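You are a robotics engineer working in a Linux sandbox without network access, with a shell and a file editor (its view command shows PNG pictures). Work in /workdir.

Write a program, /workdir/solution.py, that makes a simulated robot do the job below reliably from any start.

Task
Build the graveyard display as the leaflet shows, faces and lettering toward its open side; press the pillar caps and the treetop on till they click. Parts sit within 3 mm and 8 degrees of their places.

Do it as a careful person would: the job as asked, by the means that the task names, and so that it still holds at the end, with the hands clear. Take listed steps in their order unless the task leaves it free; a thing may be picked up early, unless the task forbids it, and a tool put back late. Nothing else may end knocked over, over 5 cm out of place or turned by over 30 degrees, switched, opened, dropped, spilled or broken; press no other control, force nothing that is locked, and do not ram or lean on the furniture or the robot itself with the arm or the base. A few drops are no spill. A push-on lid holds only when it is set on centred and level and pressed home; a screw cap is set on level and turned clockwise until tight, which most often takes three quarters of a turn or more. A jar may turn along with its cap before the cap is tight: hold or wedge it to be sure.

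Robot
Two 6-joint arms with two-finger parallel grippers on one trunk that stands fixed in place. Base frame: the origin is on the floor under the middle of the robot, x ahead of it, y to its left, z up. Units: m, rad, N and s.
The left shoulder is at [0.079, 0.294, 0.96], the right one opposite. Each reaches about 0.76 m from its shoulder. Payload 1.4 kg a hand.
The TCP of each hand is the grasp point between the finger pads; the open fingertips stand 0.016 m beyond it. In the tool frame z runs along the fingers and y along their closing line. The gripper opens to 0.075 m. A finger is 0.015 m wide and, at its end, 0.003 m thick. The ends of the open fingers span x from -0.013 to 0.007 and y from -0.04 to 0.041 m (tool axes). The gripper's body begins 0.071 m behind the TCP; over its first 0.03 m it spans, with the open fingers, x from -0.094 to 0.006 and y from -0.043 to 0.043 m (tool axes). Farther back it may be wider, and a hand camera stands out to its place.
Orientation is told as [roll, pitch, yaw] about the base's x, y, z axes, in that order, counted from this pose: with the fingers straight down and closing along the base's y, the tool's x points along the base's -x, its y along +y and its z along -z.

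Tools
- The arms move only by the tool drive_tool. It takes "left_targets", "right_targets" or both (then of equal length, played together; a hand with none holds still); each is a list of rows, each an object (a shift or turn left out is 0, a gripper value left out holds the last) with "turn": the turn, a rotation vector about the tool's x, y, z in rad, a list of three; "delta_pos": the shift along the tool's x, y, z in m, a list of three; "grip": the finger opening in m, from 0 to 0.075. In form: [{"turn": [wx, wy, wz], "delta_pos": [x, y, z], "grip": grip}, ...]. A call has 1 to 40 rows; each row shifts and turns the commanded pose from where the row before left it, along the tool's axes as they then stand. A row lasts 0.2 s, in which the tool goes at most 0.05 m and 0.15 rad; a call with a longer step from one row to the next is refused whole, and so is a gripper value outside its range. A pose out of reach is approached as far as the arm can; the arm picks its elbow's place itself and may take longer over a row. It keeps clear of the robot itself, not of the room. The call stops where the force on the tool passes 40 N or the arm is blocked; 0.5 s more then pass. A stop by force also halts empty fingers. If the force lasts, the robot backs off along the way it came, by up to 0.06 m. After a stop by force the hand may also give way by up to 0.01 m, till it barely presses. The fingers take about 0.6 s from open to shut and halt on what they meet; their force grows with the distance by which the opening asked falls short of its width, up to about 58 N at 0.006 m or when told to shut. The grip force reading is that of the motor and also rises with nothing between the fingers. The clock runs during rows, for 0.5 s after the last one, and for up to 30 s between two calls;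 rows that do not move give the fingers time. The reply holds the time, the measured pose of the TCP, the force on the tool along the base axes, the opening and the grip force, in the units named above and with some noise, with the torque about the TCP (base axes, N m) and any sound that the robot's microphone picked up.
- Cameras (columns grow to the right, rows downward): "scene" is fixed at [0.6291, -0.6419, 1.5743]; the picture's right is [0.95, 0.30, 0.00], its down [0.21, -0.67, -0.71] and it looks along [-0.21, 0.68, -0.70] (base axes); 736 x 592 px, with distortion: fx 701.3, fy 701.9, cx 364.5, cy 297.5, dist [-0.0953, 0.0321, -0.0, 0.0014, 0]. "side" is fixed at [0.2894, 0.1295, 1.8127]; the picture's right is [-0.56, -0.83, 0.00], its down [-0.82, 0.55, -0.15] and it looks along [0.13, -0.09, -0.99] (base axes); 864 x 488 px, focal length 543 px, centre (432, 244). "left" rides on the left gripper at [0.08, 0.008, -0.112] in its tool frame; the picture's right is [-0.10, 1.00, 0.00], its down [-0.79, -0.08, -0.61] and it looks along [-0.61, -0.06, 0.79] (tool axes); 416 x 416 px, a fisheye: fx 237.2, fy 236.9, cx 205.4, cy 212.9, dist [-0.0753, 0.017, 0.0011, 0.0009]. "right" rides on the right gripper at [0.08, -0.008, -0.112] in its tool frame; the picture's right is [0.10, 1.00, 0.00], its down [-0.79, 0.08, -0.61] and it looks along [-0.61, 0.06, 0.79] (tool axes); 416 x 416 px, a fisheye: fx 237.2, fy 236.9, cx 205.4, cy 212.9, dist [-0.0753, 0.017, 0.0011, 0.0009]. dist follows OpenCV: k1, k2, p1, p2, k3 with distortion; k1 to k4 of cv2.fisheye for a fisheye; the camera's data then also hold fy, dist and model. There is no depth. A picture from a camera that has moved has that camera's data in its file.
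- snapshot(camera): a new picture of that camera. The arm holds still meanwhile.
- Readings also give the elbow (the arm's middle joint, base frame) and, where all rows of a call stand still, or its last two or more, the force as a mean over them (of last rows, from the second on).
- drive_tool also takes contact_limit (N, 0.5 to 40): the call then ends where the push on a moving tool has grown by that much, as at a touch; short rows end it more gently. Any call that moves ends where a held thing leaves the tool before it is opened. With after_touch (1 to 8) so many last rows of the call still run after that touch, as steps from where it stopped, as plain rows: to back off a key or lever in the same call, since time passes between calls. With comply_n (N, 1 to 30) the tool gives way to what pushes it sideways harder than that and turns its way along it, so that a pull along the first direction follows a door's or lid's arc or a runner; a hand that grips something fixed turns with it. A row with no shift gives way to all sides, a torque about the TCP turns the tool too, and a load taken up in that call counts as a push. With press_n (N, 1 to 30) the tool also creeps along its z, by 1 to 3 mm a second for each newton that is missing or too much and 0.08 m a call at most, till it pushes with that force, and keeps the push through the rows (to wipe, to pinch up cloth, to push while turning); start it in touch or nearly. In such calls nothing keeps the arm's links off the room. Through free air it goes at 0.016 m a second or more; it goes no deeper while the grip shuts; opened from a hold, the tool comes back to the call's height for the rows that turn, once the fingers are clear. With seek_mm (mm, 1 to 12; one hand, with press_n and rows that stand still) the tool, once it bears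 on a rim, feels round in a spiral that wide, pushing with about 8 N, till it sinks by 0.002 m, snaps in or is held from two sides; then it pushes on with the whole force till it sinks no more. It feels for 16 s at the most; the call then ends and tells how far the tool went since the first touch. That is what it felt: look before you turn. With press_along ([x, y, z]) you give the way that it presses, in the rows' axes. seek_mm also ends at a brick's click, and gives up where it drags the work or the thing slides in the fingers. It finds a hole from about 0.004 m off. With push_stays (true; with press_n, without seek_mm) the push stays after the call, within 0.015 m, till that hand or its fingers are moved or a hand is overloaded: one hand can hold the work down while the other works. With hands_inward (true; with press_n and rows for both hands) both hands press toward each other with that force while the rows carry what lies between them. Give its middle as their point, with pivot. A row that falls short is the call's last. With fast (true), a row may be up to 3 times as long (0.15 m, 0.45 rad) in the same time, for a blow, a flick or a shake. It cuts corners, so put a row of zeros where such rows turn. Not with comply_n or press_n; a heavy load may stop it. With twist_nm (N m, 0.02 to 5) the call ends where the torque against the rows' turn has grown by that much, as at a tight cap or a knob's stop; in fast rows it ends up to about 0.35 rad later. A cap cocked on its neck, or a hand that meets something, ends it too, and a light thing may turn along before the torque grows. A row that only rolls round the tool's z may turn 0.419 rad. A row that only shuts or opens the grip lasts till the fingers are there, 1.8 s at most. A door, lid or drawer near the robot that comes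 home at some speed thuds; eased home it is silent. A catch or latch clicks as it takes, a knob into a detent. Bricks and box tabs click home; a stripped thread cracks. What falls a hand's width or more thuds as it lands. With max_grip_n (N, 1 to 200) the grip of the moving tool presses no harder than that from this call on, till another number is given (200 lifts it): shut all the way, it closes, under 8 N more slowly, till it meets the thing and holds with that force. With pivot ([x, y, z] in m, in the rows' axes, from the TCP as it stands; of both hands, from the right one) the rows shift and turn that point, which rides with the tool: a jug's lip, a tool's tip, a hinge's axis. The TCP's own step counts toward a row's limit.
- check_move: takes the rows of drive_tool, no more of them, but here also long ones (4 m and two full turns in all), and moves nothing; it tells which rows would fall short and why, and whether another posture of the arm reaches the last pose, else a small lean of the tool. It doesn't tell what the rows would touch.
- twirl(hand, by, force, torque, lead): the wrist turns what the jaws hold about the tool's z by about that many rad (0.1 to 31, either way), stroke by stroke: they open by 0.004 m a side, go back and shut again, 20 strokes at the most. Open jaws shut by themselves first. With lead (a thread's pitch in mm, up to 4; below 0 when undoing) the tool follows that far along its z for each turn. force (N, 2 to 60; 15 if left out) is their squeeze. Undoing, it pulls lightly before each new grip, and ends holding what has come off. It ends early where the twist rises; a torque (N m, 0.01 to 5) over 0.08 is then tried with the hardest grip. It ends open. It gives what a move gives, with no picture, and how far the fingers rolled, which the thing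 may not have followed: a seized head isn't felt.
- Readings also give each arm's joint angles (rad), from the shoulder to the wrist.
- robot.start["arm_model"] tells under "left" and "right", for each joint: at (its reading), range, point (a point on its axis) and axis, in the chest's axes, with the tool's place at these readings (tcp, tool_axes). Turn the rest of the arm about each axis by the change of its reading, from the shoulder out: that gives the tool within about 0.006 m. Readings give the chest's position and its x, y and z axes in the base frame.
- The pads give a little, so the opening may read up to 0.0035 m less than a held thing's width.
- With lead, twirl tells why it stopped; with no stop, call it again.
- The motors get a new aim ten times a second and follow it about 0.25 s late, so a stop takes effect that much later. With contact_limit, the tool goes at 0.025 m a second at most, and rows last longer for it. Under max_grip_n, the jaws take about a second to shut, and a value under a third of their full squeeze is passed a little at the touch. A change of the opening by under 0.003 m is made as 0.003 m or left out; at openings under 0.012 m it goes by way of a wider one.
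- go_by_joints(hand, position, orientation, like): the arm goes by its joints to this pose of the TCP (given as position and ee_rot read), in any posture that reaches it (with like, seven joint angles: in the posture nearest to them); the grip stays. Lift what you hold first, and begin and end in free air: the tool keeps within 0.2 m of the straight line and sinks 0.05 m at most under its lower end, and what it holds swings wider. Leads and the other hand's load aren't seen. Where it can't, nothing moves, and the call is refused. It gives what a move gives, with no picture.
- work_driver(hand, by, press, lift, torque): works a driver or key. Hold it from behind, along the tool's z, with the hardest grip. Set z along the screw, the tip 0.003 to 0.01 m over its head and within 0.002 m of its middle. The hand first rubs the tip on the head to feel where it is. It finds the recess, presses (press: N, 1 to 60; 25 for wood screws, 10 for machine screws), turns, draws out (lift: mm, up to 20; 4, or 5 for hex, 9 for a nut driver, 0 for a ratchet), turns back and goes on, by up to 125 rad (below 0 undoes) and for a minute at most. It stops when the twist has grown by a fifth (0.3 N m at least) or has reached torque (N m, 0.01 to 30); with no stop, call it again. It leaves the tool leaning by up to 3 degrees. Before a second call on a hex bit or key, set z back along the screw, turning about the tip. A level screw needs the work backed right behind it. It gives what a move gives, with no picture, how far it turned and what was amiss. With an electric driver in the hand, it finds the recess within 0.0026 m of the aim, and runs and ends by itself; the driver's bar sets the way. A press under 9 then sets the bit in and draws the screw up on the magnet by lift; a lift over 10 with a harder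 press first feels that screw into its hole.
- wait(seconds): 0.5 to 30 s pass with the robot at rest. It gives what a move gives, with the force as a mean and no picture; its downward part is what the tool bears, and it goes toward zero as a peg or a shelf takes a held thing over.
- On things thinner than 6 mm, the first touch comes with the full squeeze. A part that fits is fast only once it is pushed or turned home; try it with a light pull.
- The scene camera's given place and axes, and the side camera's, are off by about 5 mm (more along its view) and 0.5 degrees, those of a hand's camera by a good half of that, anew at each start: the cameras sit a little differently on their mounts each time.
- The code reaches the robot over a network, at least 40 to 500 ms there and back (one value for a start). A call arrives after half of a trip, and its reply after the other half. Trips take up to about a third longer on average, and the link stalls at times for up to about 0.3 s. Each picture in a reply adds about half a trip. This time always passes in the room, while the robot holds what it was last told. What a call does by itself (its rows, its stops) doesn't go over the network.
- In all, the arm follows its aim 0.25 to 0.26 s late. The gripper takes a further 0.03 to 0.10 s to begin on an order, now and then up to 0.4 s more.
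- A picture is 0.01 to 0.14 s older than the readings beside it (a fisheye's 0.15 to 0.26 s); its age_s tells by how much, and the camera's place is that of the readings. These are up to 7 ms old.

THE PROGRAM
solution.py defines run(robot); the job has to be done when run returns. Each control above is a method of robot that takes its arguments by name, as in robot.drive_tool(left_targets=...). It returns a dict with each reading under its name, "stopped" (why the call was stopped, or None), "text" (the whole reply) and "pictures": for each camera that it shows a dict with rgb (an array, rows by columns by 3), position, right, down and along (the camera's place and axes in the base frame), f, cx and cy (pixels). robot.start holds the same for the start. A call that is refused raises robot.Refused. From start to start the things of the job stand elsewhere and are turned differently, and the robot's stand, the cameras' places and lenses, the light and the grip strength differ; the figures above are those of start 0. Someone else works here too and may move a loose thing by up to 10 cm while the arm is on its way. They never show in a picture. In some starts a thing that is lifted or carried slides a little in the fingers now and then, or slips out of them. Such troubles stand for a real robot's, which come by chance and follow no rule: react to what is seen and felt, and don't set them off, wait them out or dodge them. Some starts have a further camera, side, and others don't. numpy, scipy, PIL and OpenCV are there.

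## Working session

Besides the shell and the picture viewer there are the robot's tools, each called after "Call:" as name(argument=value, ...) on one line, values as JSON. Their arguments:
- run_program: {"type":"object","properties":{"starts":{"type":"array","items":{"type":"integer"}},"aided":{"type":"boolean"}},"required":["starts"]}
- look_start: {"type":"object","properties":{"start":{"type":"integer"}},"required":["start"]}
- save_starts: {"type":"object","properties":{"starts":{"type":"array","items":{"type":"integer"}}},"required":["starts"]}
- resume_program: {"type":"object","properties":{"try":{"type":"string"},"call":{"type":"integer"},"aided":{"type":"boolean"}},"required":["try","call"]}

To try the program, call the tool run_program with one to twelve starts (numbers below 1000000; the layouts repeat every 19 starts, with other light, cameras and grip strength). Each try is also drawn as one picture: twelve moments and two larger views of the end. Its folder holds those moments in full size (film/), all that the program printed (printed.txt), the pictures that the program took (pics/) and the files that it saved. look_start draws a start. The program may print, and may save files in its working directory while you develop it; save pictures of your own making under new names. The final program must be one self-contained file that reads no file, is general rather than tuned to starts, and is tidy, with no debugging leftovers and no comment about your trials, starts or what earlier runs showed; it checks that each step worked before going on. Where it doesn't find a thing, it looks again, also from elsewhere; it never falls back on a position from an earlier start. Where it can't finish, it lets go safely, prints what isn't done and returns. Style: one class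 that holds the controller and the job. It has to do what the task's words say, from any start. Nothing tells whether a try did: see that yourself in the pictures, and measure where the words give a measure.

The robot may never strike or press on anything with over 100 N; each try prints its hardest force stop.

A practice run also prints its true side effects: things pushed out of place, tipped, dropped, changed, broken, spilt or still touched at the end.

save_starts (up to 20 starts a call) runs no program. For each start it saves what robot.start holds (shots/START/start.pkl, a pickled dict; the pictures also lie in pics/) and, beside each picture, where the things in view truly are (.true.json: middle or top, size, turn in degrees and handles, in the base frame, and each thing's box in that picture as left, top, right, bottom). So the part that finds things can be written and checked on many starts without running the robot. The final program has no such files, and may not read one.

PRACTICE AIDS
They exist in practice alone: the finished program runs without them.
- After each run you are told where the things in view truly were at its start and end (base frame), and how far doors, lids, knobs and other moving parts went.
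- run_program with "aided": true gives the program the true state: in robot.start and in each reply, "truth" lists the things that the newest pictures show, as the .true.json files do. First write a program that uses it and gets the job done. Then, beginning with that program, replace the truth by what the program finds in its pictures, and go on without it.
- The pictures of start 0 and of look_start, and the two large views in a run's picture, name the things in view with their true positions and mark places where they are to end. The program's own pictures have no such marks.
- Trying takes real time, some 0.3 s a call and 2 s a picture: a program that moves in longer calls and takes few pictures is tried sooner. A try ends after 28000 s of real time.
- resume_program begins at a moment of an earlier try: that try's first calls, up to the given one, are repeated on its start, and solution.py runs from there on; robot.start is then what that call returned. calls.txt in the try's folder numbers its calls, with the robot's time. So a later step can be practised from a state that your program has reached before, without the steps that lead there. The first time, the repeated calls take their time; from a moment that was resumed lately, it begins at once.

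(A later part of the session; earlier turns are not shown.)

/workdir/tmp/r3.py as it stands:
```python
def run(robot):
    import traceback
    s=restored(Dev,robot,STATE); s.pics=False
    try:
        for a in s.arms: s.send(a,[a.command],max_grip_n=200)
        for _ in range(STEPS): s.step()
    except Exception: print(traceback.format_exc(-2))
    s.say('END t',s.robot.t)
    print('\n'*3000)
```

View /workdir/tmp/a.png

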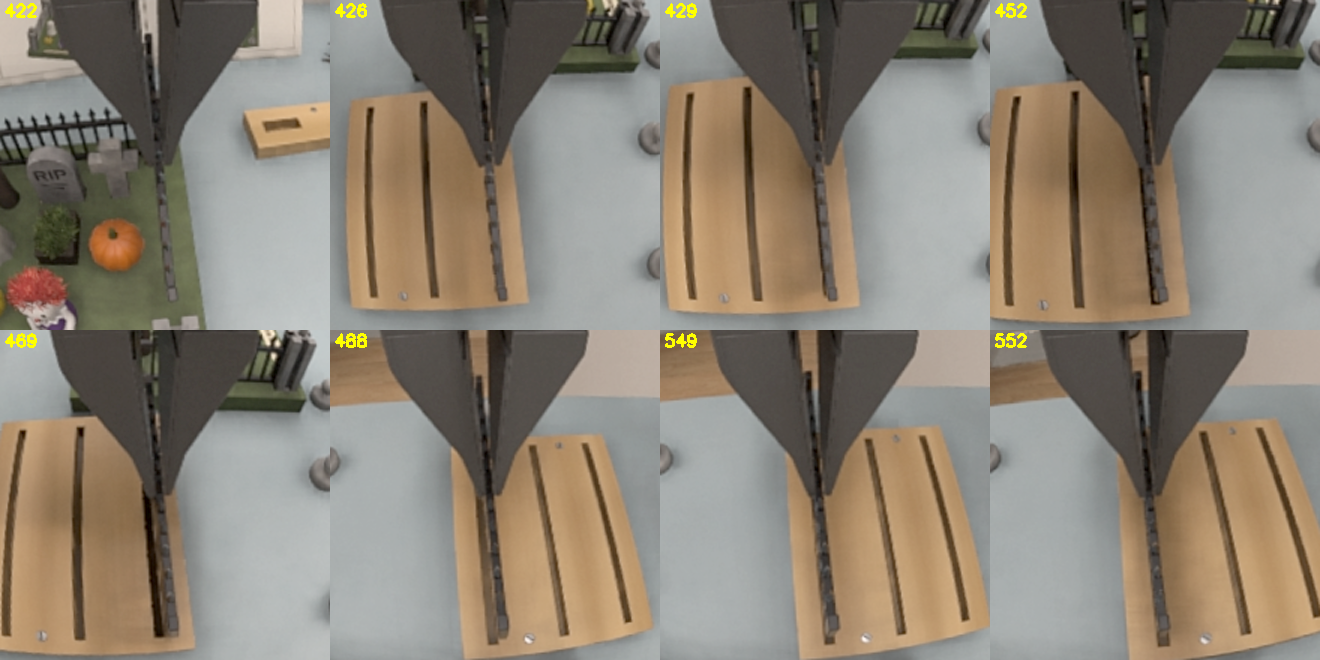

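```bash
cd /workdir && sed -n '520,530p;549,556p' runs/058_start218/calls.txt | cut -c1-330; grep -E "^(526|551|489) !" runs/058_start218/printed.txt | cut -c1-900; cat tools/dev.py | head -150
```

```text
520 1134.4 s drive_tool
521 1136.2 s drive_tool
522 1137.9 s drive_tool
523 1139.7 s drive_tool
524 1141.4 s drive_tool
525 1143.2 s drive_tool
526 1144.9 s drive_tool
527 1146.6 s wait
528 1148.4 s drive_tool
529 1150.7 s drive_tool
530 1151.0 s snapshot
549 1190.5 s drive_tool
550 1192.2 s drive_tool
551 1194.2 s drive_tool
552 1196.0 s wait
553 1197.8 s drive_tool
554 1199.5 s drive_tool
555 1201.9 s drive_tool
556 1202.1 s snapshot


# ======================= dev harness
import pickle, os, time, resource
np.set_printoptions(precision=2, suppress=True, linewidth=200)
T0, LIMIT = time.time(), 4500
D6 = np.array([1e3] * 3 + [1 / DEG] * 3)
def extra(r): return [l for l in r['text'].split('\n') if not (l.startswith(('left_', 'right_', 'chest', 't:', 'drive_tool t', 'wait t', 'go_by_joints t', 'stops so far')) or 'joints allow' in l)]
def show(im, s=4, g=0.7):
    im = (255 * (np.clip(im, 0, 255) / 255.) ** g).astype(np.uint8)[::-1, ::-1, ::-1]
    return cv2.resize(im, None, fx=s, fy=s, interpolation=cv2.INTER_CUBIC if s >= 1 else cv2.INTER_AREA)
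def trio(v, c, s=3):
    b = c.box; return np.hstack([show(v.image[b[1]:b[3], b[0]:b[2]], s), show(c.painting, s), show(128 + 3 * c.error * v.usable[b[1]:b[3], b[0]:b[2], None], s, 1)])
class Tap:
    def __init__(s, robot): s.r = robot; s.start = robot.start; s.Refused = robot.Refused; s.n = 0; s.truth = robot.start.get('truth'); s.t = 0; s.pic = None
    def __getattr__(s, name):
        f = getattr(s.r, name)
        def g(**k):
            r = f(**k); s.n += 1; s.t = r.get('t', s.t)
            if r.get('truth'): s.truth = r['truth']
            if name == 'snapshot': s.pic = r['pictures'][k['camera']]
            return r
        return g
NAMES = {'plinth': 'plinth', 'yellow': 'yellow pumpkin', 'orange': 'orange pumpkin', 'mound': 'mound', 'cross': 'cross', 'headstone': 'headstone', 'doll': 'doll', 'ghost': 'ghost', 'trunk': 'trunk', 'pillar': 'pillar', 'fence': 'fence'}
def truths(T):
    T = T['things'] if isinstance(T, dict) else T
    return [([v for k, v in NAMES.items() if k in t['name']][0], pose([*t['centre'][:2], t['centre'][2] - t['size'][2] / 2], rot_z(t['yaw'] * DEG))) for t in T]
MIDS = {'yellow pumpkin': (0, 0, .012), 'orange pumpkin': (0, 0, .0145), 'doll': (0, -.0025, .0225), 'ghost': (0, 0, .0195)}
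def f1(a): return '[' + ' '.join('%.1f' % x for x in np.ravel(a)) + ']'
class Dev(Builder):
    pics = True
    def __init__(s, robot): Builder.__init__(s, Tap(robot))
    def follow(s, arm, path, rest=0, free=True, **o):
        a0, c0 = arm.angles.copy(), arm.command.copy(); s.sent = []
        r = Builder.follow(s, arm, path, rest, free, **o)
        with open('moves.pkl', 'ab') as f: pickle.dump(dict(n=s.robot.n, side=arm.side, a0=a0, c0=c0, path=np.array(path), sent=np.array(s.sent), a1=arm.angles.copy(), c1=arm.command.copy(), rest=rest, free=free, lags=arm.lags.copy(), force=arm.force, held=bool(arm.held)), f)
        s.sent = []
        return r
    def send(s, arm, commands, grip=None, **o): s.sent = getattr(s, 'sent', []) + list(commands); return Builder.send(s, arm, commands, grip, **o)
    def put(s, k, T, sp): t = [t for t in s.all(k) if t.lost][0]; s.reset(t, None, T, sp); t.faced = True; return t
    def from_truth(s):
        for k, T in truths(s.robot.truth):
            T[2, 3] = TABLE + (.004 if k in ('fence', 'cross', 'trunk') else 0)
            if k == 'doll': T = T @ pose((0, .0025, 0))
            s.put(k, T, [2, 2, .1, .06, .06, 1] if k != 'plinth' else [1, 1, .01, .01, .01, .6])
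        f = s.all('fence'); P = np.mean([t.place for t in f], 0); P = pose([*P[:2, 3], TABLE], f[0].place[:3, :3] @ rot_z(np.pi * (f[0].place[1, 0] > 0))); s.put('rack', P, [2, 2, .1, .06, .06, 1])
        s.put('stand', P @ pose((.3885, .003, 0)), [2, 2, .1, .06, .06, 1]); s.put('leaflet', P @ pose((.19, .105, 0)), [1] * 6)
    def all(s, k): return [t for t in s.things if t.kind.name == k]
    def say(s, *a): print(s.robot.n, *a)
    def bearing(s, arm, p): d = np.asarray(p)[:2] - arm_root(arm.side)[:2, 3]; return np.arctan2(d[1], d[0])

    def note(s, what, *a):
        if what == 'track':
            v, t, f = a
            s.say(' ', t.kind.name, f'q{f.misfit:.2f} s{f.surprise:.1f} b{f.backing:.2f}' if f else 'none', s.err(t), *(['held', f1(t.place[:3, 3] * 1e3)] if t is v.arm.held else []))
            if f and s.pics: b = f.copy.box; cv2.imwrite(f'{s.robot.n:03d}_{t.kind.name.split()[0]}.png', trio(v, f.copy, min(3, 300 / max(b[2] - b[0], b[3] - b[1]))))
        elif what == 'reply':
            e = extra(a[0])
            if e or a[0]['stopped']: s.say('  !', a[0]['stopped'], e)
        elif what == 'lag':
            if a[1] > 25: s.say('  lag', f1(a[0] * 1e3), 's%.0f' % a[1])
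        elif what == 'opinion': s.say('  opinion', a[0].kind.name, f'q{a[1].misfit:.2f} s{a[1].surprise:.1f} b{a[1].backing:.2f}', f1(a[2]))
        elif what == 'gap': s.say('GAP', a[0].kind.name, f1(s.where(a[0])[:3, 3] * 1e3), f'{a[1]:.0f}/{a[2]:.0f}')
        elif what == 'landed': s.say('  landed', f1(a[0] * D6), f1(a[1].force))
        elif what == 'grip': s.say(f'  grip {a[0].gap*1e3:.1f} of {a[1].width*1e3:.1f}, {a[0].squeeze} N')
        elif what in ('try', 'down', 'hover'): s.say(' ', what, f1(a[0] * 1e3 - [0, 0, a[2].depth * 1e3 * (what != 'down')]), 'aside', f1(a[1][:2] * 1e3), 'F', a[3].force[2])
        elif what == 'placed':
            d = difference(s.relate(s.plinth, a[0])[0], a[1].place) * D6; d[5] = wrap(d[5], 360 / a[0].kind.turns); s.say('PLACED', a[1].name, f1(d), *a[2:])
        elif what == 'found': s.say('FOUND', a[0].kind.name, f1(s.where(a[0])[:3, 3] * 1e3), 'up', f1(s.where(a[0])[2, :3]), 'yaw %.0f' % (yaw_of(s.where(a[0])) / DEG), f1(a[1]), s.err(a[0]))
        elif what == 'plan':
            t, name, m = a
            s.say(f'PLAN t{s.robot.t:.0f} cpu{time.process_time():.0f}', name + ('' if t.kind.name in name else ':' + t.kind.name), f1(s.where(t)[:2, 3] * 1e3), *([m.arm.name, f'cost {m.cost:.1f} DUMP {f1(m.tool[:3,3]*1e3)}' if not hasattr(m, 'grasp') else f'cost {m.cost:.1f} to {m.seat.name if m.seat else f1((m.tool@inverse(m.held))[:2,3]*1e3)} tilts {180-lean_of(s.where(t) @ m.grasp)/DEG:.0f} {180-lean_of(m.tool)/DEG:.0f} w{m.width*1e3:.0f} z{apply(m.held,m.spot)[2]*1e3:.0f} lean {m.leaning}'] if m else ['NONE']))
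        elif what == 'keep':
            s.keep(a[0])
            if time.time() - T0 > LIMIT: raise KeyboardInterrupt
        elif what == 'trouble': s.say('TROUBLE', a[0] if type(a[0]) is RuntimeError else 'BUG ' + __import__('traceback').format_exc(-4))
        else: s.say(what.upper() if what in ('trouble', 'drag', 'faced', 'audit') else '  ' + what, *[f1(x) if isinstance(x, np.ndarray) else '%.2f' % x if isinstance(x, float) else x for x in a])
    def err(s, t):
        T = s.robot.truth; T = T['things'] if isinstance(T, dict) else T or []
        C = [np.array(x['centre']) for x in T if t.kind.name.split()[0] in x['name']]; P = [np.array(x['centre']) for x in T if 'plinth' in x['name']]
        if P: s.true_plinth = P[0]
        if not C or not hasattr(s, 'true_plinth') or t is s.plinth: return ''
        c = apply(s.where(t), MIDS.get(t.kind.name, t.shape.middle)) - apply(s.where(s.plinth), [0, 0, .0135]) + s.true_plinth + [0, 0, .0005]
        return 'err' + f1((c - min(C, key=lambda x: norm(x - c))) * 1e3)
    def keep(s, tag):
        shared = {id(s.robot): ('robot', 0), **{id(k): ('kind', n) for n, k in KINDS.items()}, **{id(k.shape): ('shape', n) for n, k in KINDS.items()}, **{id(a.lens): ('lens', a.name) for a in s.arms}}
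        with open(f'state_{s.robot.n:04d}.pkl', 'wb') as f:
            P = pickle.Pickler(f); P.persistent_id = lambda o: shared.get(id(o)); P.dump((s.robot.n, s.__dict__))
def restored(cls, robot, path):
    s = cls.__new__(cls); U = pickle.Unpickler(open(path, 'rb')); run = os.path.dirname(path); tap = Tap(robot); L = {}
    def load(k):
        if k[0] == 'lens':
            if k[1] not in L: L[k[1]] = make_lens(pickle.load(open(run + '/lenses.pkl', 'rb'))[k[1]])
            return L[k[1]]
        return tap if k[0] == 'robot' else KINDS[k[1]] if k[0] == 'kind' else KINDS[k[1]].shape
    U.persistent_load = load; tap.n, d = U.load(); s.doubtful = False; s.__dict__.update(d)
    for a in s.arms:
        if not hasattr(a, 'aim'): a.lags, a.doubt, a.surprise = LAG_MEANS.copy(), np.diag(np.r_[np.zeros(6), LAG_SPREADS] ** 2), 0; s.rebase(a, a.command, 4)
    if robot.start.get('t'): __import__('shutil').copy(run + '/lenses.pkl', 'lenses.pkl')
    return s
def begin(robot):
    pickle.dump({c: robot.start['pictures'][c] for c in ('left', 'right')}, open('lenses.pkl', 'wb')); return Dev(robot)
```

```bash
cd /workdir && for r in runs/058_start*; do echo $r; awk '/PLAN/{p=($0 ~ /fence/ && $0 ~ /lean True/); if(p) print} p&&/grip|pull|TROUBLE|left the tool/{print} /swing/{p=0}' $r/printed.txt | sed 's/  */ /g' | cut -c1-110; done
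```

```text
runs/058_start210
runs/058_start211
runs/058_start212
runs/058_start213
389 PLAN t814 cpu73 right fence [590.6 352.3] left cost 1.8 to right fence tilts 13 10 w4 z39 lean True
394 grip 3.7 of 4.0, 8.1 N
395 pull 2.50 3.70 8.10 [0.6 -0.1 4.4 -0.0 0.0 0.0]
396 pull 3.20 3.70 7.90 [0.7 -0.5 6.2 -0.0 0.1 -0.0]
397 pull 3.90 3.70 7.80 [1.0 -0.5 8.2 -0.0 0.1 -0.1]
398 pull 4.60 3.70 7.90 [9.1 0.3 18.5 0.2 -1.7 0.0]
runs/058_start214
517 PLAN t1003 cpu83 left fence [592.6 216.3] left cost 1.8 to left fence tilts 13 10 w4 z39 lean True
528 grip 3.1 of 4.0, 55.0 N
529 pull 2.50 3.10 55.10 [-0.6 -0.2 0.2 -0.1 0.1 -0.0]
530 pull 3.20 3.10 55.10 [-0.6 0.2 0.9 0.0 0.1 0.0]
531 pull 3.90 3.10 55.70 [-0.2 0.0 4.8 0.0 0.1 0.0]
532 pull 4.60 3.10 55.20 [10.6 -1.5 15.9 -0.2 -2.3 -0.0]
553 PLAN t1067 cpu91 right fence [630.9 216.9] left cost 3.2 to right fence tilts 33 30 w4 z39 lean True
561 grip 3.6 of 4.0, 45.6 N
562 pull 2.50 3.60 44.80 [-0.4 0.3 0.7 0.0 0.1 0.0]
563 pull 3.20 3.40 44.10 [0.2 0.4 2.3 -0.0 0.1 0.0]
564 pull 3.90 3.20 44.10 [-0.2 0.5 2.6 -0.1 0.1 0.1]
565 pull 4.60 3.20 44.50 [-0.3 0.4 2.8 -0.0 0.2 0.1]
566 pull 5.30 3.20 43.60 [-0.3 0.6 3.2 -0.1 0.2 0.1]
567 ! stopped in row 2 (left hand): the held thing left the tool; the commanded pose is now the measured one [
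568 pull 6.00 3.10 42.50 [-1.8 0.9 6.8 -0.1 0.8 0.1]
569 pull 6.70 3.10 42.00 [16.1 -3.6 27.7 -1.0 -4.1 -0.3]
runs/058_start215
796 PLAN t2129 cpu348 left fence [608.6 299.9] left cost 2.3 to left fence tilts 13 10 w4 z39 lean True
802 ! stopped in row 1 (left hand): the held thing left the tool; the commanded pose is now the measured one [
802 grip 3.6 of 4.0, 6.9 N
803 pull 2.50 3.60 7.70 [0.8 -0.3 2.9 0.0 -0.1 -0.0]
804 pull 3.20 3.60 8.20 [1.2 -0.5 4.4 0.0 -0.1 -0.1]
805 pull 3.90 3.60 8.00 [1.9 -0.4 8.4 0.0 -0.2 -0.0]
806 pull 4.60 3.60 7.90 [10.7 -0.2 19.5 -0.1 -2.7 0.1]
918 PLAN t2422 cpu389 right fence [646.8 299.3] left cost 3.8 to right fence tilts 21 10 w4 z39 lean True
927 grip 4.2 of 4.0, 6.1 N
928 pull 2.50 4.30 6.40 [0.4 -0.1 2.0 -0.0 -0.1 -0.0]
929 pull 3.20 4.30 6.70 [0.8 0.2 4.4 -0.1 -0.3 0.1]
930 pull 3.90 3.80 3.30 [8.1 0.3 14.2 -0.1 -2.0 0.1]
runs/058_start216
runs/058_start217
390 PLAN t867 cpu72 left fence [595.4 295.6] left cost 1.7 to left fence tilts 13 10 w4 z39 lean True
396 ! stopped in row 1 (left hand): the held thing left the tool; the commanded pose is now the measured one [
396 grip 3.6 of 4.0, 8.2 N
397 pull 2.50 3.60 8.20 [-0.2 0.0 1.4 0.0 0.1 -0.0]
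398 pull 3.20 3.60 8.60 [-0.2 0.2 2.8 -0.0 0.1 0.0]
399 pull 3.90 3.60 8.20 [0.5 -0.0 4.7 -0.0 -0.0 0.0]
400 pull 4.60 3.60 8.60 [0.6 -0.0 7.8 0.0 -0.1 -0.0]
401 pull 5.30 3.60 8.20 [9.8 -0.0 18.2 0.1 -2.4 -0.0]
423 PLAN t943 cpu80 right fence [633.7 295.0] left cost 2.8 to right fence tilts 17 10 w4 z39 lean True
434 grip 3.4 of 4.0, 59.8 N
435 pull 2.50 3.20 59.50 [-0.1 0.1 1.1 0.0 0.3 0.2]
436 ! stopped in row 5 (left hand): the held thing left the tool; the commanded pose is now the measured one [
437 pull 3.20 3.20 59.00 [-0.8 -0.1 1.0 0.0 0.6 0.2]
438 pull 3.90 3.00 59.20 [-0.5 -0.3 1.6 -0.1 0.2 0.2]
439 pull 4.60 3.00 58.40 [-0.5 -0.2 2.1 -0.0 0.2 0.2]
440 pull 5.30 3.00 57.70 [-0.8 -0.1 5.4 -0.1 0.2 0.3]
441 pull 6.00 3.00 57.20 [19.9 -0.5 27.2 -0.2 -4.9 0.3]
runs/058_start218
483 PLAN t1054 cpu79 back fence [608.4 201.7] left cost 3.0 to back fence tilts 41 40 w4 z39 lean True
489 ! stopped in row 1 (left hand): the held thing left the tool; the commanded pose is now the measured one [
489 grip 3.7 of 4.0, 7.8 N
490 pull 2.50 3.70 8.70 [0.8 -0.3 5.7 -0.2 -0.0 -0.0]
491 pull 3.20 3.70 8.20 [0.9 -0.3 6.9 -0.3 -0.0 0.0]
492 pull 3.90 3.70 7.80 [2.9 -1.5 12.0 -0.6 -0.5 -0.1]
493 pull 4.60 3.70 7.70 [9.8 -3.8 22.6 -1.3 -2.4 -0.2]
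512 PLAN t1119 cpu84 left fence [646.7 201.6] left cost 3.9 to left fence tilts 27 20 w4 z39 lean True
520 grip 4.8 of 4.0, 13.2 N
521 pull 2.50 4.80 12.80 [0.2 -0.3 0.6 -0.2 -0.0 0.1]
522 pull 3.20 4.80 12.40 [0.5 -0.2 1.2 -0.1 -0.1 0.1]
523 pull 3.90 4.80 12.20 [0.3 0.0 1.6 -0.1 -0.0 0.1]
524 pull 4.60 4.40 11.80 [0.4 0.1 1.9 -0.1 -0.1 0.1]
525 pull 5.30 4.40 12.00 [0.4 0.1 1.9 -0.1 -0.1 0.1]
526 ! stopped in row 5 (left hand): the held thing left the tool; the commanded pose is now the measured one [
527 pull 6.00 1.90 0.00 [20.4 -3.4 28.8 -1.0 -5.2 -0.0]
530 TROUBLE the fence has slipped out of the fingers
537 PLAN t1167 cpu87 left fence [684.7 201.5] left cost 7.3 to left fence tilts 37 30 w4 z39 lean True
542 grip 5.6 of 4.0, 18.6 N
543 pull 2.50 5.60 18.30 [0.1 -0.1 1.5 -0.1 0.1 -0.0]
544 pull 3.20 5.60 18.50 [0.0 0.3 2.0 -0.1 0.1 0.0]
545 pull 3.90 5.20 18.20 [-0.1 0.7 2.4 -0.1 0.2 0.1]
546 pull 4.60 5.20 17.00 [0.2 0.9 2.9 -0.1 0.3 0.1]
547 pull 5.30 5.20 16.90 [-0.1 0.8 2.8 -0.0 0.3 0.1]
548 pull 6.00 5.20 16.40 [-0.1 0.8 2.8 -0.0 0.3 0.1]
549 pull 6.70 5.20 15.70 [-0.3 1.2 3.2 -0.0 0.4 0.1]
550 pull 7.40 5.20 15.80 [0.0 0.9 6.7 -0.2 0.2 0.1]
551 ! stopped in row 5 (left hand): the held thing left the tool; the commanded pose is now the measured one [
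552 pull 2 3.00 59.20 [-0.7 -0.5 11.1 -0.6 -1.3 -0.0]
553 pull 2.70 3.00 58.80 [4.7 -1.5 23.4 -0.6 -2.8 -0.2]
runs/058_start219
412 PLAN t838 cpu77 back fence [609.2 242.9] left cost 4.4 to back fence tilts 42 40 w4 z39 lean True
417 grip 4.1 of 4.0, 7.9 N
418 pull 2.50 3.70 8.10 [-0.2 0.4 0.9 -0.0 0.1 0.1]
419 pull 3.20 3.70 7.50 [-0.3 -0.1 1.7 -0.1 0.2 0.1]
420 pull 3.90 3.70 7.60 [-0.4 0.2 2.3 -0.2 0.2 0.1]
421 pull 4.60 3.70 7.80 [0.0 0.3 5.9 -0.3 0.2 0.1]
422 pull 5.30 3.70 7.60 [8.4 -3.8 18.5 -1.8 -2.2 -0.3]
443 PLAN t897 cpu83 left fence [647.3 241.9] left cost 3.9 to left fence tilts 21 10 w4 z39 lean True
448 grip 4.8 of 4.0, 16.9 N
449 pull 2.50 4.80 17.10 [0.3 0.5 1.2 -0.0 -0.1 0.0]
450 pull 3.20 4.80 16.20 [0.5 -0.2 1.7 -0.1 -0.1 0.1]
451 pull 3.90 4.40 16.00 [0.4 -0.4 1.8 -0.1 -0.1 0.1]
452 pull 4.60 4.40 15.60 [0.3 -0.2 2.0 -0.0 -0.0 0.1]
453 pull 5.30 4.40 16.10 [0.2 0.1 2.1 -0.1 -0.1 0.1]
454 pull 6.00 4.40 14.90 [0.6 -0.0 2.8 -0.0 -0.1 0.1]
455 pull 6.70 4.40 14.50 [0.4 -0.2 4.1 0.1 -0.1 0.1]
456 pull 7.40 4.10 14.30 [0.5 -0.2 5.1 0.1 -0.1 0.1]
457 pull 2 3.70 4.70 [-5.1 0.5 5.1 0.1 0.1 0.1]
458 pull 2.70 3.70 4.40 [-4.3 0.2 6.5 -0.0 -0.2 0.0]
459 pull 3.40 3.70 5.00 [-3.6 -0.1 9.1 0.0 -0.4 -0.0]
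460 pull 4.10 3.70 5.00 [8.0 -1.6 21.5 -0.3 -3.3 -0.1]
478 PLAN t959 cpu91 right fence [685.4 240.8] left cost 8.0 to right fence tilts 32 20 w4 z39 lean True
483 grip 9.2 of 4.0, 0.1 N
484 pull 2.50 9.50 0.80 [6.3 -0.6 3.8 -0.1 -1.7 -0.2]
485 pull 3.20 9.20 0.10 [12.3 -1.5 14.1 -0.2 -3.2 -0.2]
486 pull 2 9.20 0.00 [2.4 -0.7 17.1 -0.1 -2.5 -0.2]
487 pull 2.70 9.20 0.00 [5.4 -0.7 24.0 -0.1 -3.7 -0.4]
488 pull 2 9.20 0.10 [1.3 -0.2 25.2 -0.0 -2.6 -0.3]
489 pull 2.70 9.20 0.10 [5.3 -0.5 32.5 -0.1 -3.7 -0.3]
492 TROUBLE the fence has slipped out of the fingers
499 PLAN t996 cpu94 right fence [685.3 240.9] left cost 8.4 to right fence tilts 39 30 w4 z39 lean True
507 grip 6.5 of 4.0, 37.8 N
508 pull 2.50 6.50 36.50 [0.2 -0.1 1.5 -0.1 0.1 0.1]
509 pull 3.20 6.10 36.10 [-0.2 -0.1 1.1 -0.1 0.2 0.2]
510 pull 3.90 6.10 27.50 [-0.3 -0.4 1.8 -0.2 0.1 0.3]
511 pull 4.60 5.80 26.30 [-0.5 -0.4 1.9 -0.2 0.1 0.3]
512 pull 5.30 5.40 25.60 [0.1 -0.2 3.5 -0.2 0.2 0.3]
513 pull 6.00 5.40 24.10 [-0.3 -0.5 4.7 -0.3 0.3 0.3]
514 pull 2 5.40 24.50 [-3.3 -0.2 2.4 -0.2 -0.6 0.3]
515 pull 2.70 5.10 23.30 [-3.7 -0.3 2.7 -0.3 -0.7 0.3]
516 pull 3.40 4.40 15.90 [-4.7 -0.3 3.6 -0.2 -0.5 0.2]
517 pull 4.10 4.10 13.20 [-5.5 -0.2 5.5 -0.3 -0.2 0.2]
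518 pull 4.80 3.70 11.30 [-5.7 0.0 6.2 -0.3 -0.1 0.3]
519 pull 5.50 3.70 5.50 [16.8 -3.1 37.4 -0.8 -6.9 -0.8]
```

```bash
cd /workdir && cat tmp/e32.py; ls runs | grep -E "^05[5-7]"; cat tools/res.sh tools/res3.sh tools/mk.sh; cat tmp/main.py
```

```text
STRATS = [('P1', 3.05, True, 0.5), ('P6', 3.05, False, 0.5), ('P7', 3.05, False, 1.0), ('P4', 2.0, False, 1.0)]
class T(Dev):
    pics = False
    def set_grip(s, arm, gap, **o):
        if o.get('max_grip_n') == 12: o['max_grip_n'] = 200; gap = s.P[1] * MM
        return Dev.set_grip(s, arm, gap, **o)
    def note(s, what, *a):
        if what not in ('lag', 'landed'): Dev.note(s, what, *a)
    def draw_out(self, arm, start, slant, width):
        out = slant * [1, 1, 0] / norm(slant[:2]); aim, force, level = start, 2.5, 0
        _, ask, ease, side = self.P
        for _ in range(24):
            risen = (self.where(arm) - start)[2, 3]
            if risen > 13 * MM or force > 16: break
            if ease and risen > level + 4.5 * MM and arm.gap > width:
                aim, force, level = shifted(start, -0.035 * slant * (1 - 0.14 / max(norm(slant), 0.14))), 2, risen
            lat = side * norm(slant) * force * (force > 2)
            self.press(arm, self.readings_for(arm, shifted(aim, Z * risen)), force * Z + lat * out, apply(self.where(arm), arm.pinch))
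            d = (self.where(arm) - start)[:3, 3] * 1e3
            self.say(f'    pull {force:.1f} lat {lat:.1f} gap {arm.gap*1e3:.1f} sq {arm.squeeze} out {d@out:.1f} up {d[2]:.1f}')
            self.last = (force, d @ out, d[2], d[2] - risen * 1e3, _ + 1); self.top = max(self.top, force)
            force += 0.7
        self.send(arm, [arm.command] * 5, grip=0, max_grip_n=200); self.say(f'    shut gap {arm.gap*1e3:.1f} sq {arm.squeeze}')

def run(robot):
    pickle.dump({c: robot.start['pictures'][c] for c in ('left', 'right')}, open('lenses.pkl', 'wb')); s = T(robot)
    s.survey(); s.keep('')
    rng = np.random.default_rng(int(abs(robot.start['left_ft_force'][0]) * 1000 + abs(robot.start['right_ft_force'][1]) * 77))
    todo = [(P, lean) for P in STRATS for lean in (23, 26)]
    for k in rng.permutation(len(todo)):
        s.P, lean = todo[k]; s.top = 0; s.last = None
        try:
            slots = [sl for sl in SLOTS[:3] if s.occupant(sl) and s.seat_pose(sl)[0, 3] < 0.56]
            if not slots: break
            slot = max(slots, key=lambda sl: s.seat_pose(sl)[0, 3]); t = s.busy = s.occupant(slot); g = s.grasps_for(t); arm = s.arms[0]
            src, end = s.source_station(t, g), s.make_station(g, s.seat_pose(slot), seat=slot)
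            tools = s.stance(t) @ g.tools; lam = np.arcsin(np.abs(tools[..., 2, 1]) / np.hypot(tools[..., 2, 1], 1e-9 + np.hypot(tools[..., 0, 1], tools[..., 1, 1]))) / DEG
            bad = (np.abs(lam - lean) > 1) | (tools[..., 0, 2] < 0.1); src.costs[:, bad] = np.inf; src.costs[1] = np.inf; src.checked |= np.isinf(src.costs); src.best = src.costs.min(2)
            m = s.cheapest(g, src, [], [end], s.obstacles([t]))
            if not m: s.say('no move', lean); continue
            m.thing = t; s.say('TRIAL', s.P, lean, 'tilt', round(180 - lean_of(m.tool) / DEG))
            s.take(t, m); slip = difference(inverse(t.place), m.held) * D6
            s.say('RESULT', s.P[0], lean, 'top %.1f' % s.top, 'last', f1(s.last), 'slip', f1(slip))
            m.held = inverse(t.place)
            m.tool = pose(s.seat_pose(slot)[:3, 3], rot_z(yaw_of(s.seat_pose(slot)) + np.pi * (abs(wrap(yaw_of(s.where(t)) - yaw_of(s.seat_pose(slot)), 2 * np.pi)) > 1.5))) @ m.held
            s.place(t, slot, m)
        except RuntimeError as e:
            s.say('RESULT', s.P[0], lean, 'top %.1f' % s.top, 'last', f1(s.last) if s.last else '', 'FAIL', e)
            if s.arms[0].held: s.let_go(s.arms[0]); s.lose(t)
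            s.retreat(s.arms[0])
    s.finish(); print('\n' * 3000)
055_start1
055_start12
055_start16
055_start18
055_start2
055_start20
055_start3
055_start4
056_start207
057_start1
057_start12
057_start13
057_start20
057_start21
057_start3
#!/bin/bash
# res.sh RUN CALL [pics]
cd /workdir; (printf "STATE='/workdir/runs/$1/state_%04d.pkl'; PICS=${3:-False}\n" $2; cat tmp/r.py) > tmp/r2.py; ls runs/$1/state_$(printf %04d $2).pkl && tools/mk.sh tmp/r2.py
#!/bin/bash
# res3.sh RUN CALL STEPS : a few steps only
cd /workdir; (printf "STATE='/workdir/runs/$1/state_%04d.pkl'; STEPS=${3:-1}\n" $2; cat tmp/r3.py) > tmp/r2.py; ls runs/$1/state_$(printf %04d $2).pkl && tools/mk.sh tmp/r2.py
#!/bin/bash
cd /workdir; (echo "import os; os.environ['OPENBLAS_NUM_THREADS']='1'"; cat src/[a-y]_*.py tools/dev.py $1) > /workdir/solution.py; python -m pyflakes solution.py 2>/dev/null | grep -i undefined; python -c "import ast;ast.parse(open('/workdir/solution.py').read())"
def run(robot):
    import traceback
    s=begin(robot); s.pics=False
    try: s.build()
    except BaseException: print(traceback.format_exc(-3))
    s.say('END t',s.robot.t,'cpu %.0f'%time.process_time(),'real %.0f'%(time.time()-T0),'mem',resource.getrusage(0).ru_maxrss//1000)
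    print('\n'*3000)
```

```bash
cd /workdir && grep -h RESULT runs/057_*/printed.txt | sed 's/  */ /g' | sort -k3,4 | cut -c1-150; grep -h -A22 "TRIAL ('P4'" runs/057_start1/printed.txt | sed 's/  */ /g' | cut -c1-110 | head -60
```

```text
125 RESULT P1 23 top 8.1 last [4.8 8.6 22.2 14.0 14.0] slip [-0.5 0.2 1.1 0.0 3.4 -0.2]
153 RESULT P1 23 top 7.4 last [4.1 5.7 19.5 10.6 12.0] slip [2.0 0.1 2.3 -0.3 3.0 0.6]
177 RESULT P1 23 top 8.1 last [5.5 11.8 19.1 10.9 15.0] slip [-0.3 0.2 4.6 -0.2 3.4 -0.1]
252 RESULT P1 23 top 6.7 last [6.2 16.2 27.3 20.1 14.0] slip [-0.4 0.2 2.8 -0.1 2.4 0.1]
57 RESULT P1 23 top 7.4 last [4.1 2.7 14.5 5.4 12.0] slip [0.1 -0.1 2.5 0.1 -2.1 -0.1]
118 RESULT P1 26 top 7.4 last [5.5 13.6 27.2 21.0 14.0] FAIL the fence is not held as it should be
127 RESULT P1 26 top 7.4 last [5.5 12.1 30.0 20.0 14.0] FAIL the fence does not go in
215 RESULT P1 26 top 8.8 last [2.7 -1.2 15.2 4.2 12.0] slip [-0.8 0.2 2.2 -0.3 2.0 0.1]
227 RESULT P1 26 top 8.1 last [4.1 0.8 16.1 6.2 20.0] slip [-0.6 -0.1 5.5 -0.1 -2.4 0.0]
58 RESULT P1 26 top 7.4 last [5.5 12.1 30.0 20.0 14.0] slip [1.3 0.5 4.9 -0.7 12.4 -0.3]
59 RESULT P1 26 top 7.4 last [6.2 18.9 34.9 25.4 15.0] slip [0.0 -0.2 3.6 0.6 2.7 -0.0]
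68 RESULT P1 26 top 8.8 last [6.2 16.9 34.2 23.6 24.0] slip [2.1 -0.0 3.8 0.0 5.7 -0.2]
91 RESULT P1 26 top 7.4 last [5.5 13.6 27.2 21.0 14.0] slip [7.3 -0.3 0.4 -0.1 9.2 -0.0]
101 RESULT P4 23 top 10.2 last [10.2 54.1 64.3 53.7 12.0] slip [-3.2 0.5 0.4 -1.1 -2.1 -0.3]
183 RESULT P4 23 top 8.8 last [8.8 51.0 55.5 47.3 10.0] slip [-0.6 -0.3 4.0 0.1 -3.0 -0.0]
184 RESULT P4 23 top 8.8 last [8.8 29.0 37.4 30.8 10.0] slip [1.6 0.0 1.5 0.2 4.5 0.6]
223 RESULT P4 23 top 10.9 last [10.9 62.5 72.3 68.9 13.0] slip [0.2 0.0 2.8 0.4 6.0 -0.1]
94 RESULT P4 23 top 10.2 last [10.2 62.1 68.6 65.4 12.0] slip [0.1 0.0 1.6 -0.0 3.5 0.1]
125 RESULT P4 26 top 8.8 last [8.8 52.2 59.0 55.6 10.0] slip [4.9 -0.0 4.6 0.1 11.9 -0.4]
144 RESULT P4 26 top 10.9 last [10.9 76.2 85.0 80.8 13.0] slip [6.9 -0.5 5.1 0.4 13.2 -0.3]
149 RESULT P4 26 top 11.6 last [11.6 77.8 88.9 83.5 14.0] slip [1.3 0.1 -1.9 0.5 4.9 -0.1]
192 RESULT P4 26 top 8.8 last [8.8 52.2 59.0 55.6 10.0] FAIL the fence does not go in
201 RESULT P4 26 top 10.9 last [10.9 76.2 85.0 80.8 13.0] FAIL the fence does not go in
294 RESULT P4 26 top 10.9 last [10.9 -9.1 4.1 1.9 13.0] FAIL the fence has slipped out of the fingers
367 RESULT P4 26 top 9.5 last [9.5 30.8 43.0 33.0 11.0] slip [2.1 -0.2 0.8 0.8 2.8 0.2]
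90 RESULT P4 26 top 8.8 last [8.8 55.0 64.5 57.8 10.0] slip [0.7 -0.1 4.0 0.5 7.5 -0.2]
186 RESULT P6 23 top 7.4 last [7.4 31.1 35.3 30.9 8.0] slip [0.3 0.3 4.1 0.0 5.5 -0.2]
253 RESULT P6 23 top 8.1 last [8.1 25.3 33.5 27.1 9.0] slip [2.4 0.0 -0.1 -0.1 3.4 0.4]
282 RESULT P6 23 top 8.1 last [8.1 35.8 39.1 31.1 9.0] slip [1.5 0.1 2.5 0.1 3.7 0.1]
56 RESULT P6 23 top 8.1 last [8.1 34.6 40.6 33.0 9.0] slip [1.8 0.0 1.5 -0.3 4.6 0.2]
88 RESULT P6 23 top 8.8 last [8.8 41.4 49.9 42.8 10.0] slip [-0.4 -0.1 2.3 0.1 -4.9 -0.0]
211 RESULT P6 26 top 10.2 last [10.2 54.7 65.2 56.9 12.0] slip [2.7 -0.4 -0.4 0.3 6.8 -0.2]
216 RESULT P6 26 top 9.5 last [9.5 28.9 37.5 31.7 11.0] slip [1.8 -0.1 -0.2 0.4 3.1 0.5]
257 RESULT P6 26 top 10.2 last [10.2 54.8 65.8 61.6 12.0] slip [1.4 -0.1 4.4 0.5 10.3 -0.5]
268 RESULT P6 26 top 10.2 last [10.2 54.7 65.2 56.9 12.0] FAIL the fence does not go in
292 RESULT P6 26 top 9.5 last [9.5 44.9 55.4 45.3 11.0] slip [-2.0 -0.1 3.4 0.0 -4.2 0.0]
314 RESULT P6 26 top 10.2 last [10.2 54.8 65.8 61.6 12.0] FAIL the fence does not go in
317 RESULT P6 26 top 10.9 last [10.9 56.0 62.4 57.8 13.0] slip [8.5 -2.5 -24.6 -2.1 20.8 -0.8]
360 RESULT P6 26 top 10.9 last [10.9 56.0 62.4 57.8 13.0] FAIL the fence does not go in
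133 RESULT P7 23 top 9.5 last [9.5 52.4 59.8 49.2 11.0] slip [1.4 -0.0 2.7 0.0 4.8 -0.1]
156 RESULT P7 23 top 8.8 last [8.8 50.0 62.3 54.8 10.0] slip [0.3 0.1 1.9 0.2 4.7 -0.2]
258 RESULT P7 23 top 8.1 last [8.1 46.7 49.7 41.0 9.0] slip [0.7 0.2 2.0 -0.3 4.6 0.0]
397 RESULT P7 23 top 8.1 last [8.1 27.8 37.8 28.2 9.0] slip [1.8 0.1 2.6 0.0 2.0 0.2]
58 RESULT P7 23 top 8.8 last [8.8 51.5 54.5 49.7 10.0] slip [1.4 0.3 2.8 -1.3 8.4 -0.1]
126 RESULT P7 26 top 10.9 last [10.9 75.1 83.7 79.0 13.0] FAIL the fence has slipped out of the fingers
226 RESULT P7 26 top 10.9 last [10.9 75.2 75.4 72.3 13.0] FAIL the fence has slipped out of the fingers
282 RESULT P7 26 top 7.4 last [7.4 30.4 37.0 30.7 8.0] slip [2.8 -0.6 4.0 3.5 10.0 0.3]
317 RESULT P7 26 top 11.6 last [11.6 68.1 64.9 62.2 14.0] FAIL the fence has slipped out of the fingers
342 RESULT P7 26 top 10.9 last [10.9 70.4 83.1 78.7 13.0] slip [3.4 -0.2 3.8 0.8 12.4 0.1]
386 RESULT P7 26 top 10.9 last [10.9 70.2 72.7 67.4 13.0] FAIL the fence has slipped out of the fingers
166 TRIAL ('P4', 2.0, False, 1.0) 23 tilt 10
168 fence q0.37 s2.5 b0.58 
171 grip 4.8 of 4.0, 50.4 N
172 pull 2.5 lat 0.9 gap 5.1 sq 22.8 out 0.1 up 0.5
173 pull 3.2 lat 1.2 gap 5.1 sq 23.3 out 0.5 up 0.8
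174 pull 3.9 lat 1.4 gap 5.1 sq 22.7 out 0.4 up 1.1
175 pull 4.6 lat 1.7 gap 5.1 sq 23.0 out 0.4 up 1.1
176 pull 5.3 lat 1.9 gap 5.1 sq 21.9 out 0.7 up 1.4
177 pull 6.0 lat 2.2 gap 5.1 sq 21.8 out 0.7 up 1.4
178 pull 6.7 lat 2.5 gap 5.1 sq 22.1 out 1.0 up 2.3
179 pull 7.4 lat 2.7 gap 4.6 sq 20.5 out 0.6 up 4.7
180 pull 8.1 lat 3.0 gap 4.6 sq 21.0 out 0.7 up 6.6
181 pull 8.8 lat 3.2 gap 3.9 sq 16.2 out 29.0 up 37.4
182 shut gap 3.0 sq 54.1
184 swing -6 178.85132
184 fence q0.36 s1.1 b1.00 held [2.2 0.0 51.1]
184 RESULT P4 23 top 8.8 last [8.8 29.0 37.4 30.8 10.0] slip [1.6 0.0 1.5 0.2 4.5 0.6]
186 swing 0 0.0
186 fence q0.38 s2.7 b1.00 held [4.2 -0.2 50.5]
186 rack q0.29 s0.6 b0.35 
188 hover [0.9 0.9 8.3] aside [0.0 0.0] F 0.1
189 swing 0 0.0
189 fence q0.29 s2.8 b1.00 held [4.6 -0.5 50.6]
--
348 TRIAL ('P4', 2.0, False, 1.0) 26 tilt 10
350 fence q0.30 s2.7 b0.41 
353 grip 6.0 of 4.0, 27.4 N
354 pull 2.5 lat 1.1 gap 6.0 sq 26.7 out 0.2 up 0.5
355 pull 3.2 lat 1.4 gap 6.0 sq 26.6 out 0.2 up 0.5
356 pull 3.9 lat 1.7 gap 5.7 sq 26.2 out 0.5 up 1.0
357 pull 4.6 lat 2.0 gap 5.7 sq 25.8 out 0.5 up 1.0
358 pull 5.3 lat 2.3 gap 5.7 sq 26.2 out 1.0 up 1.6
359 pull 6.0 lat 2.6 gap 5.7 sq 26.4 out 1.1 up 1.8
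360 pull 6.7 lat 2.9 gap 5.7 sq 25.7 out 1.1 up 1.8
361 pull 7.4 lat 3.2 gap 5.7 sq 26.0 out 1.3 up 2.6
362 pull 8.1 lat 3.5 gap 5.5 sq 24.3 out 0.9 up 5.0
363 pull 8.8 lat 3.8 gap 5.5 sq 24.5 out 1.4 up 10.0
364 pull 9.5 lat 4.1 gap 4.6 sq 19.4 out 30.8 up 43.0
365 shut gap 3.0 sq 54.4
367 swing -3 37.145264
367 fence q0.34 s1.3 b1.00 held [5.1 -0.0 49.5]
367 RESULT P4 26 top 9.5 last [9.5 30.8 43.0 33.0 11.0] slip [2.1 -0.2 0.8 0.8 2.8 0.2]
369 swing 0 0.0
369 fence q0.34 s1.9 b1.00 held [6.1 -0.5 49.7]
369 rack q0.28 s0.6 b0.33 
371 hover [-0.4 0.5 8.5] aside [0.0 0.0] F -0.03
372 swing 0 0.0
```

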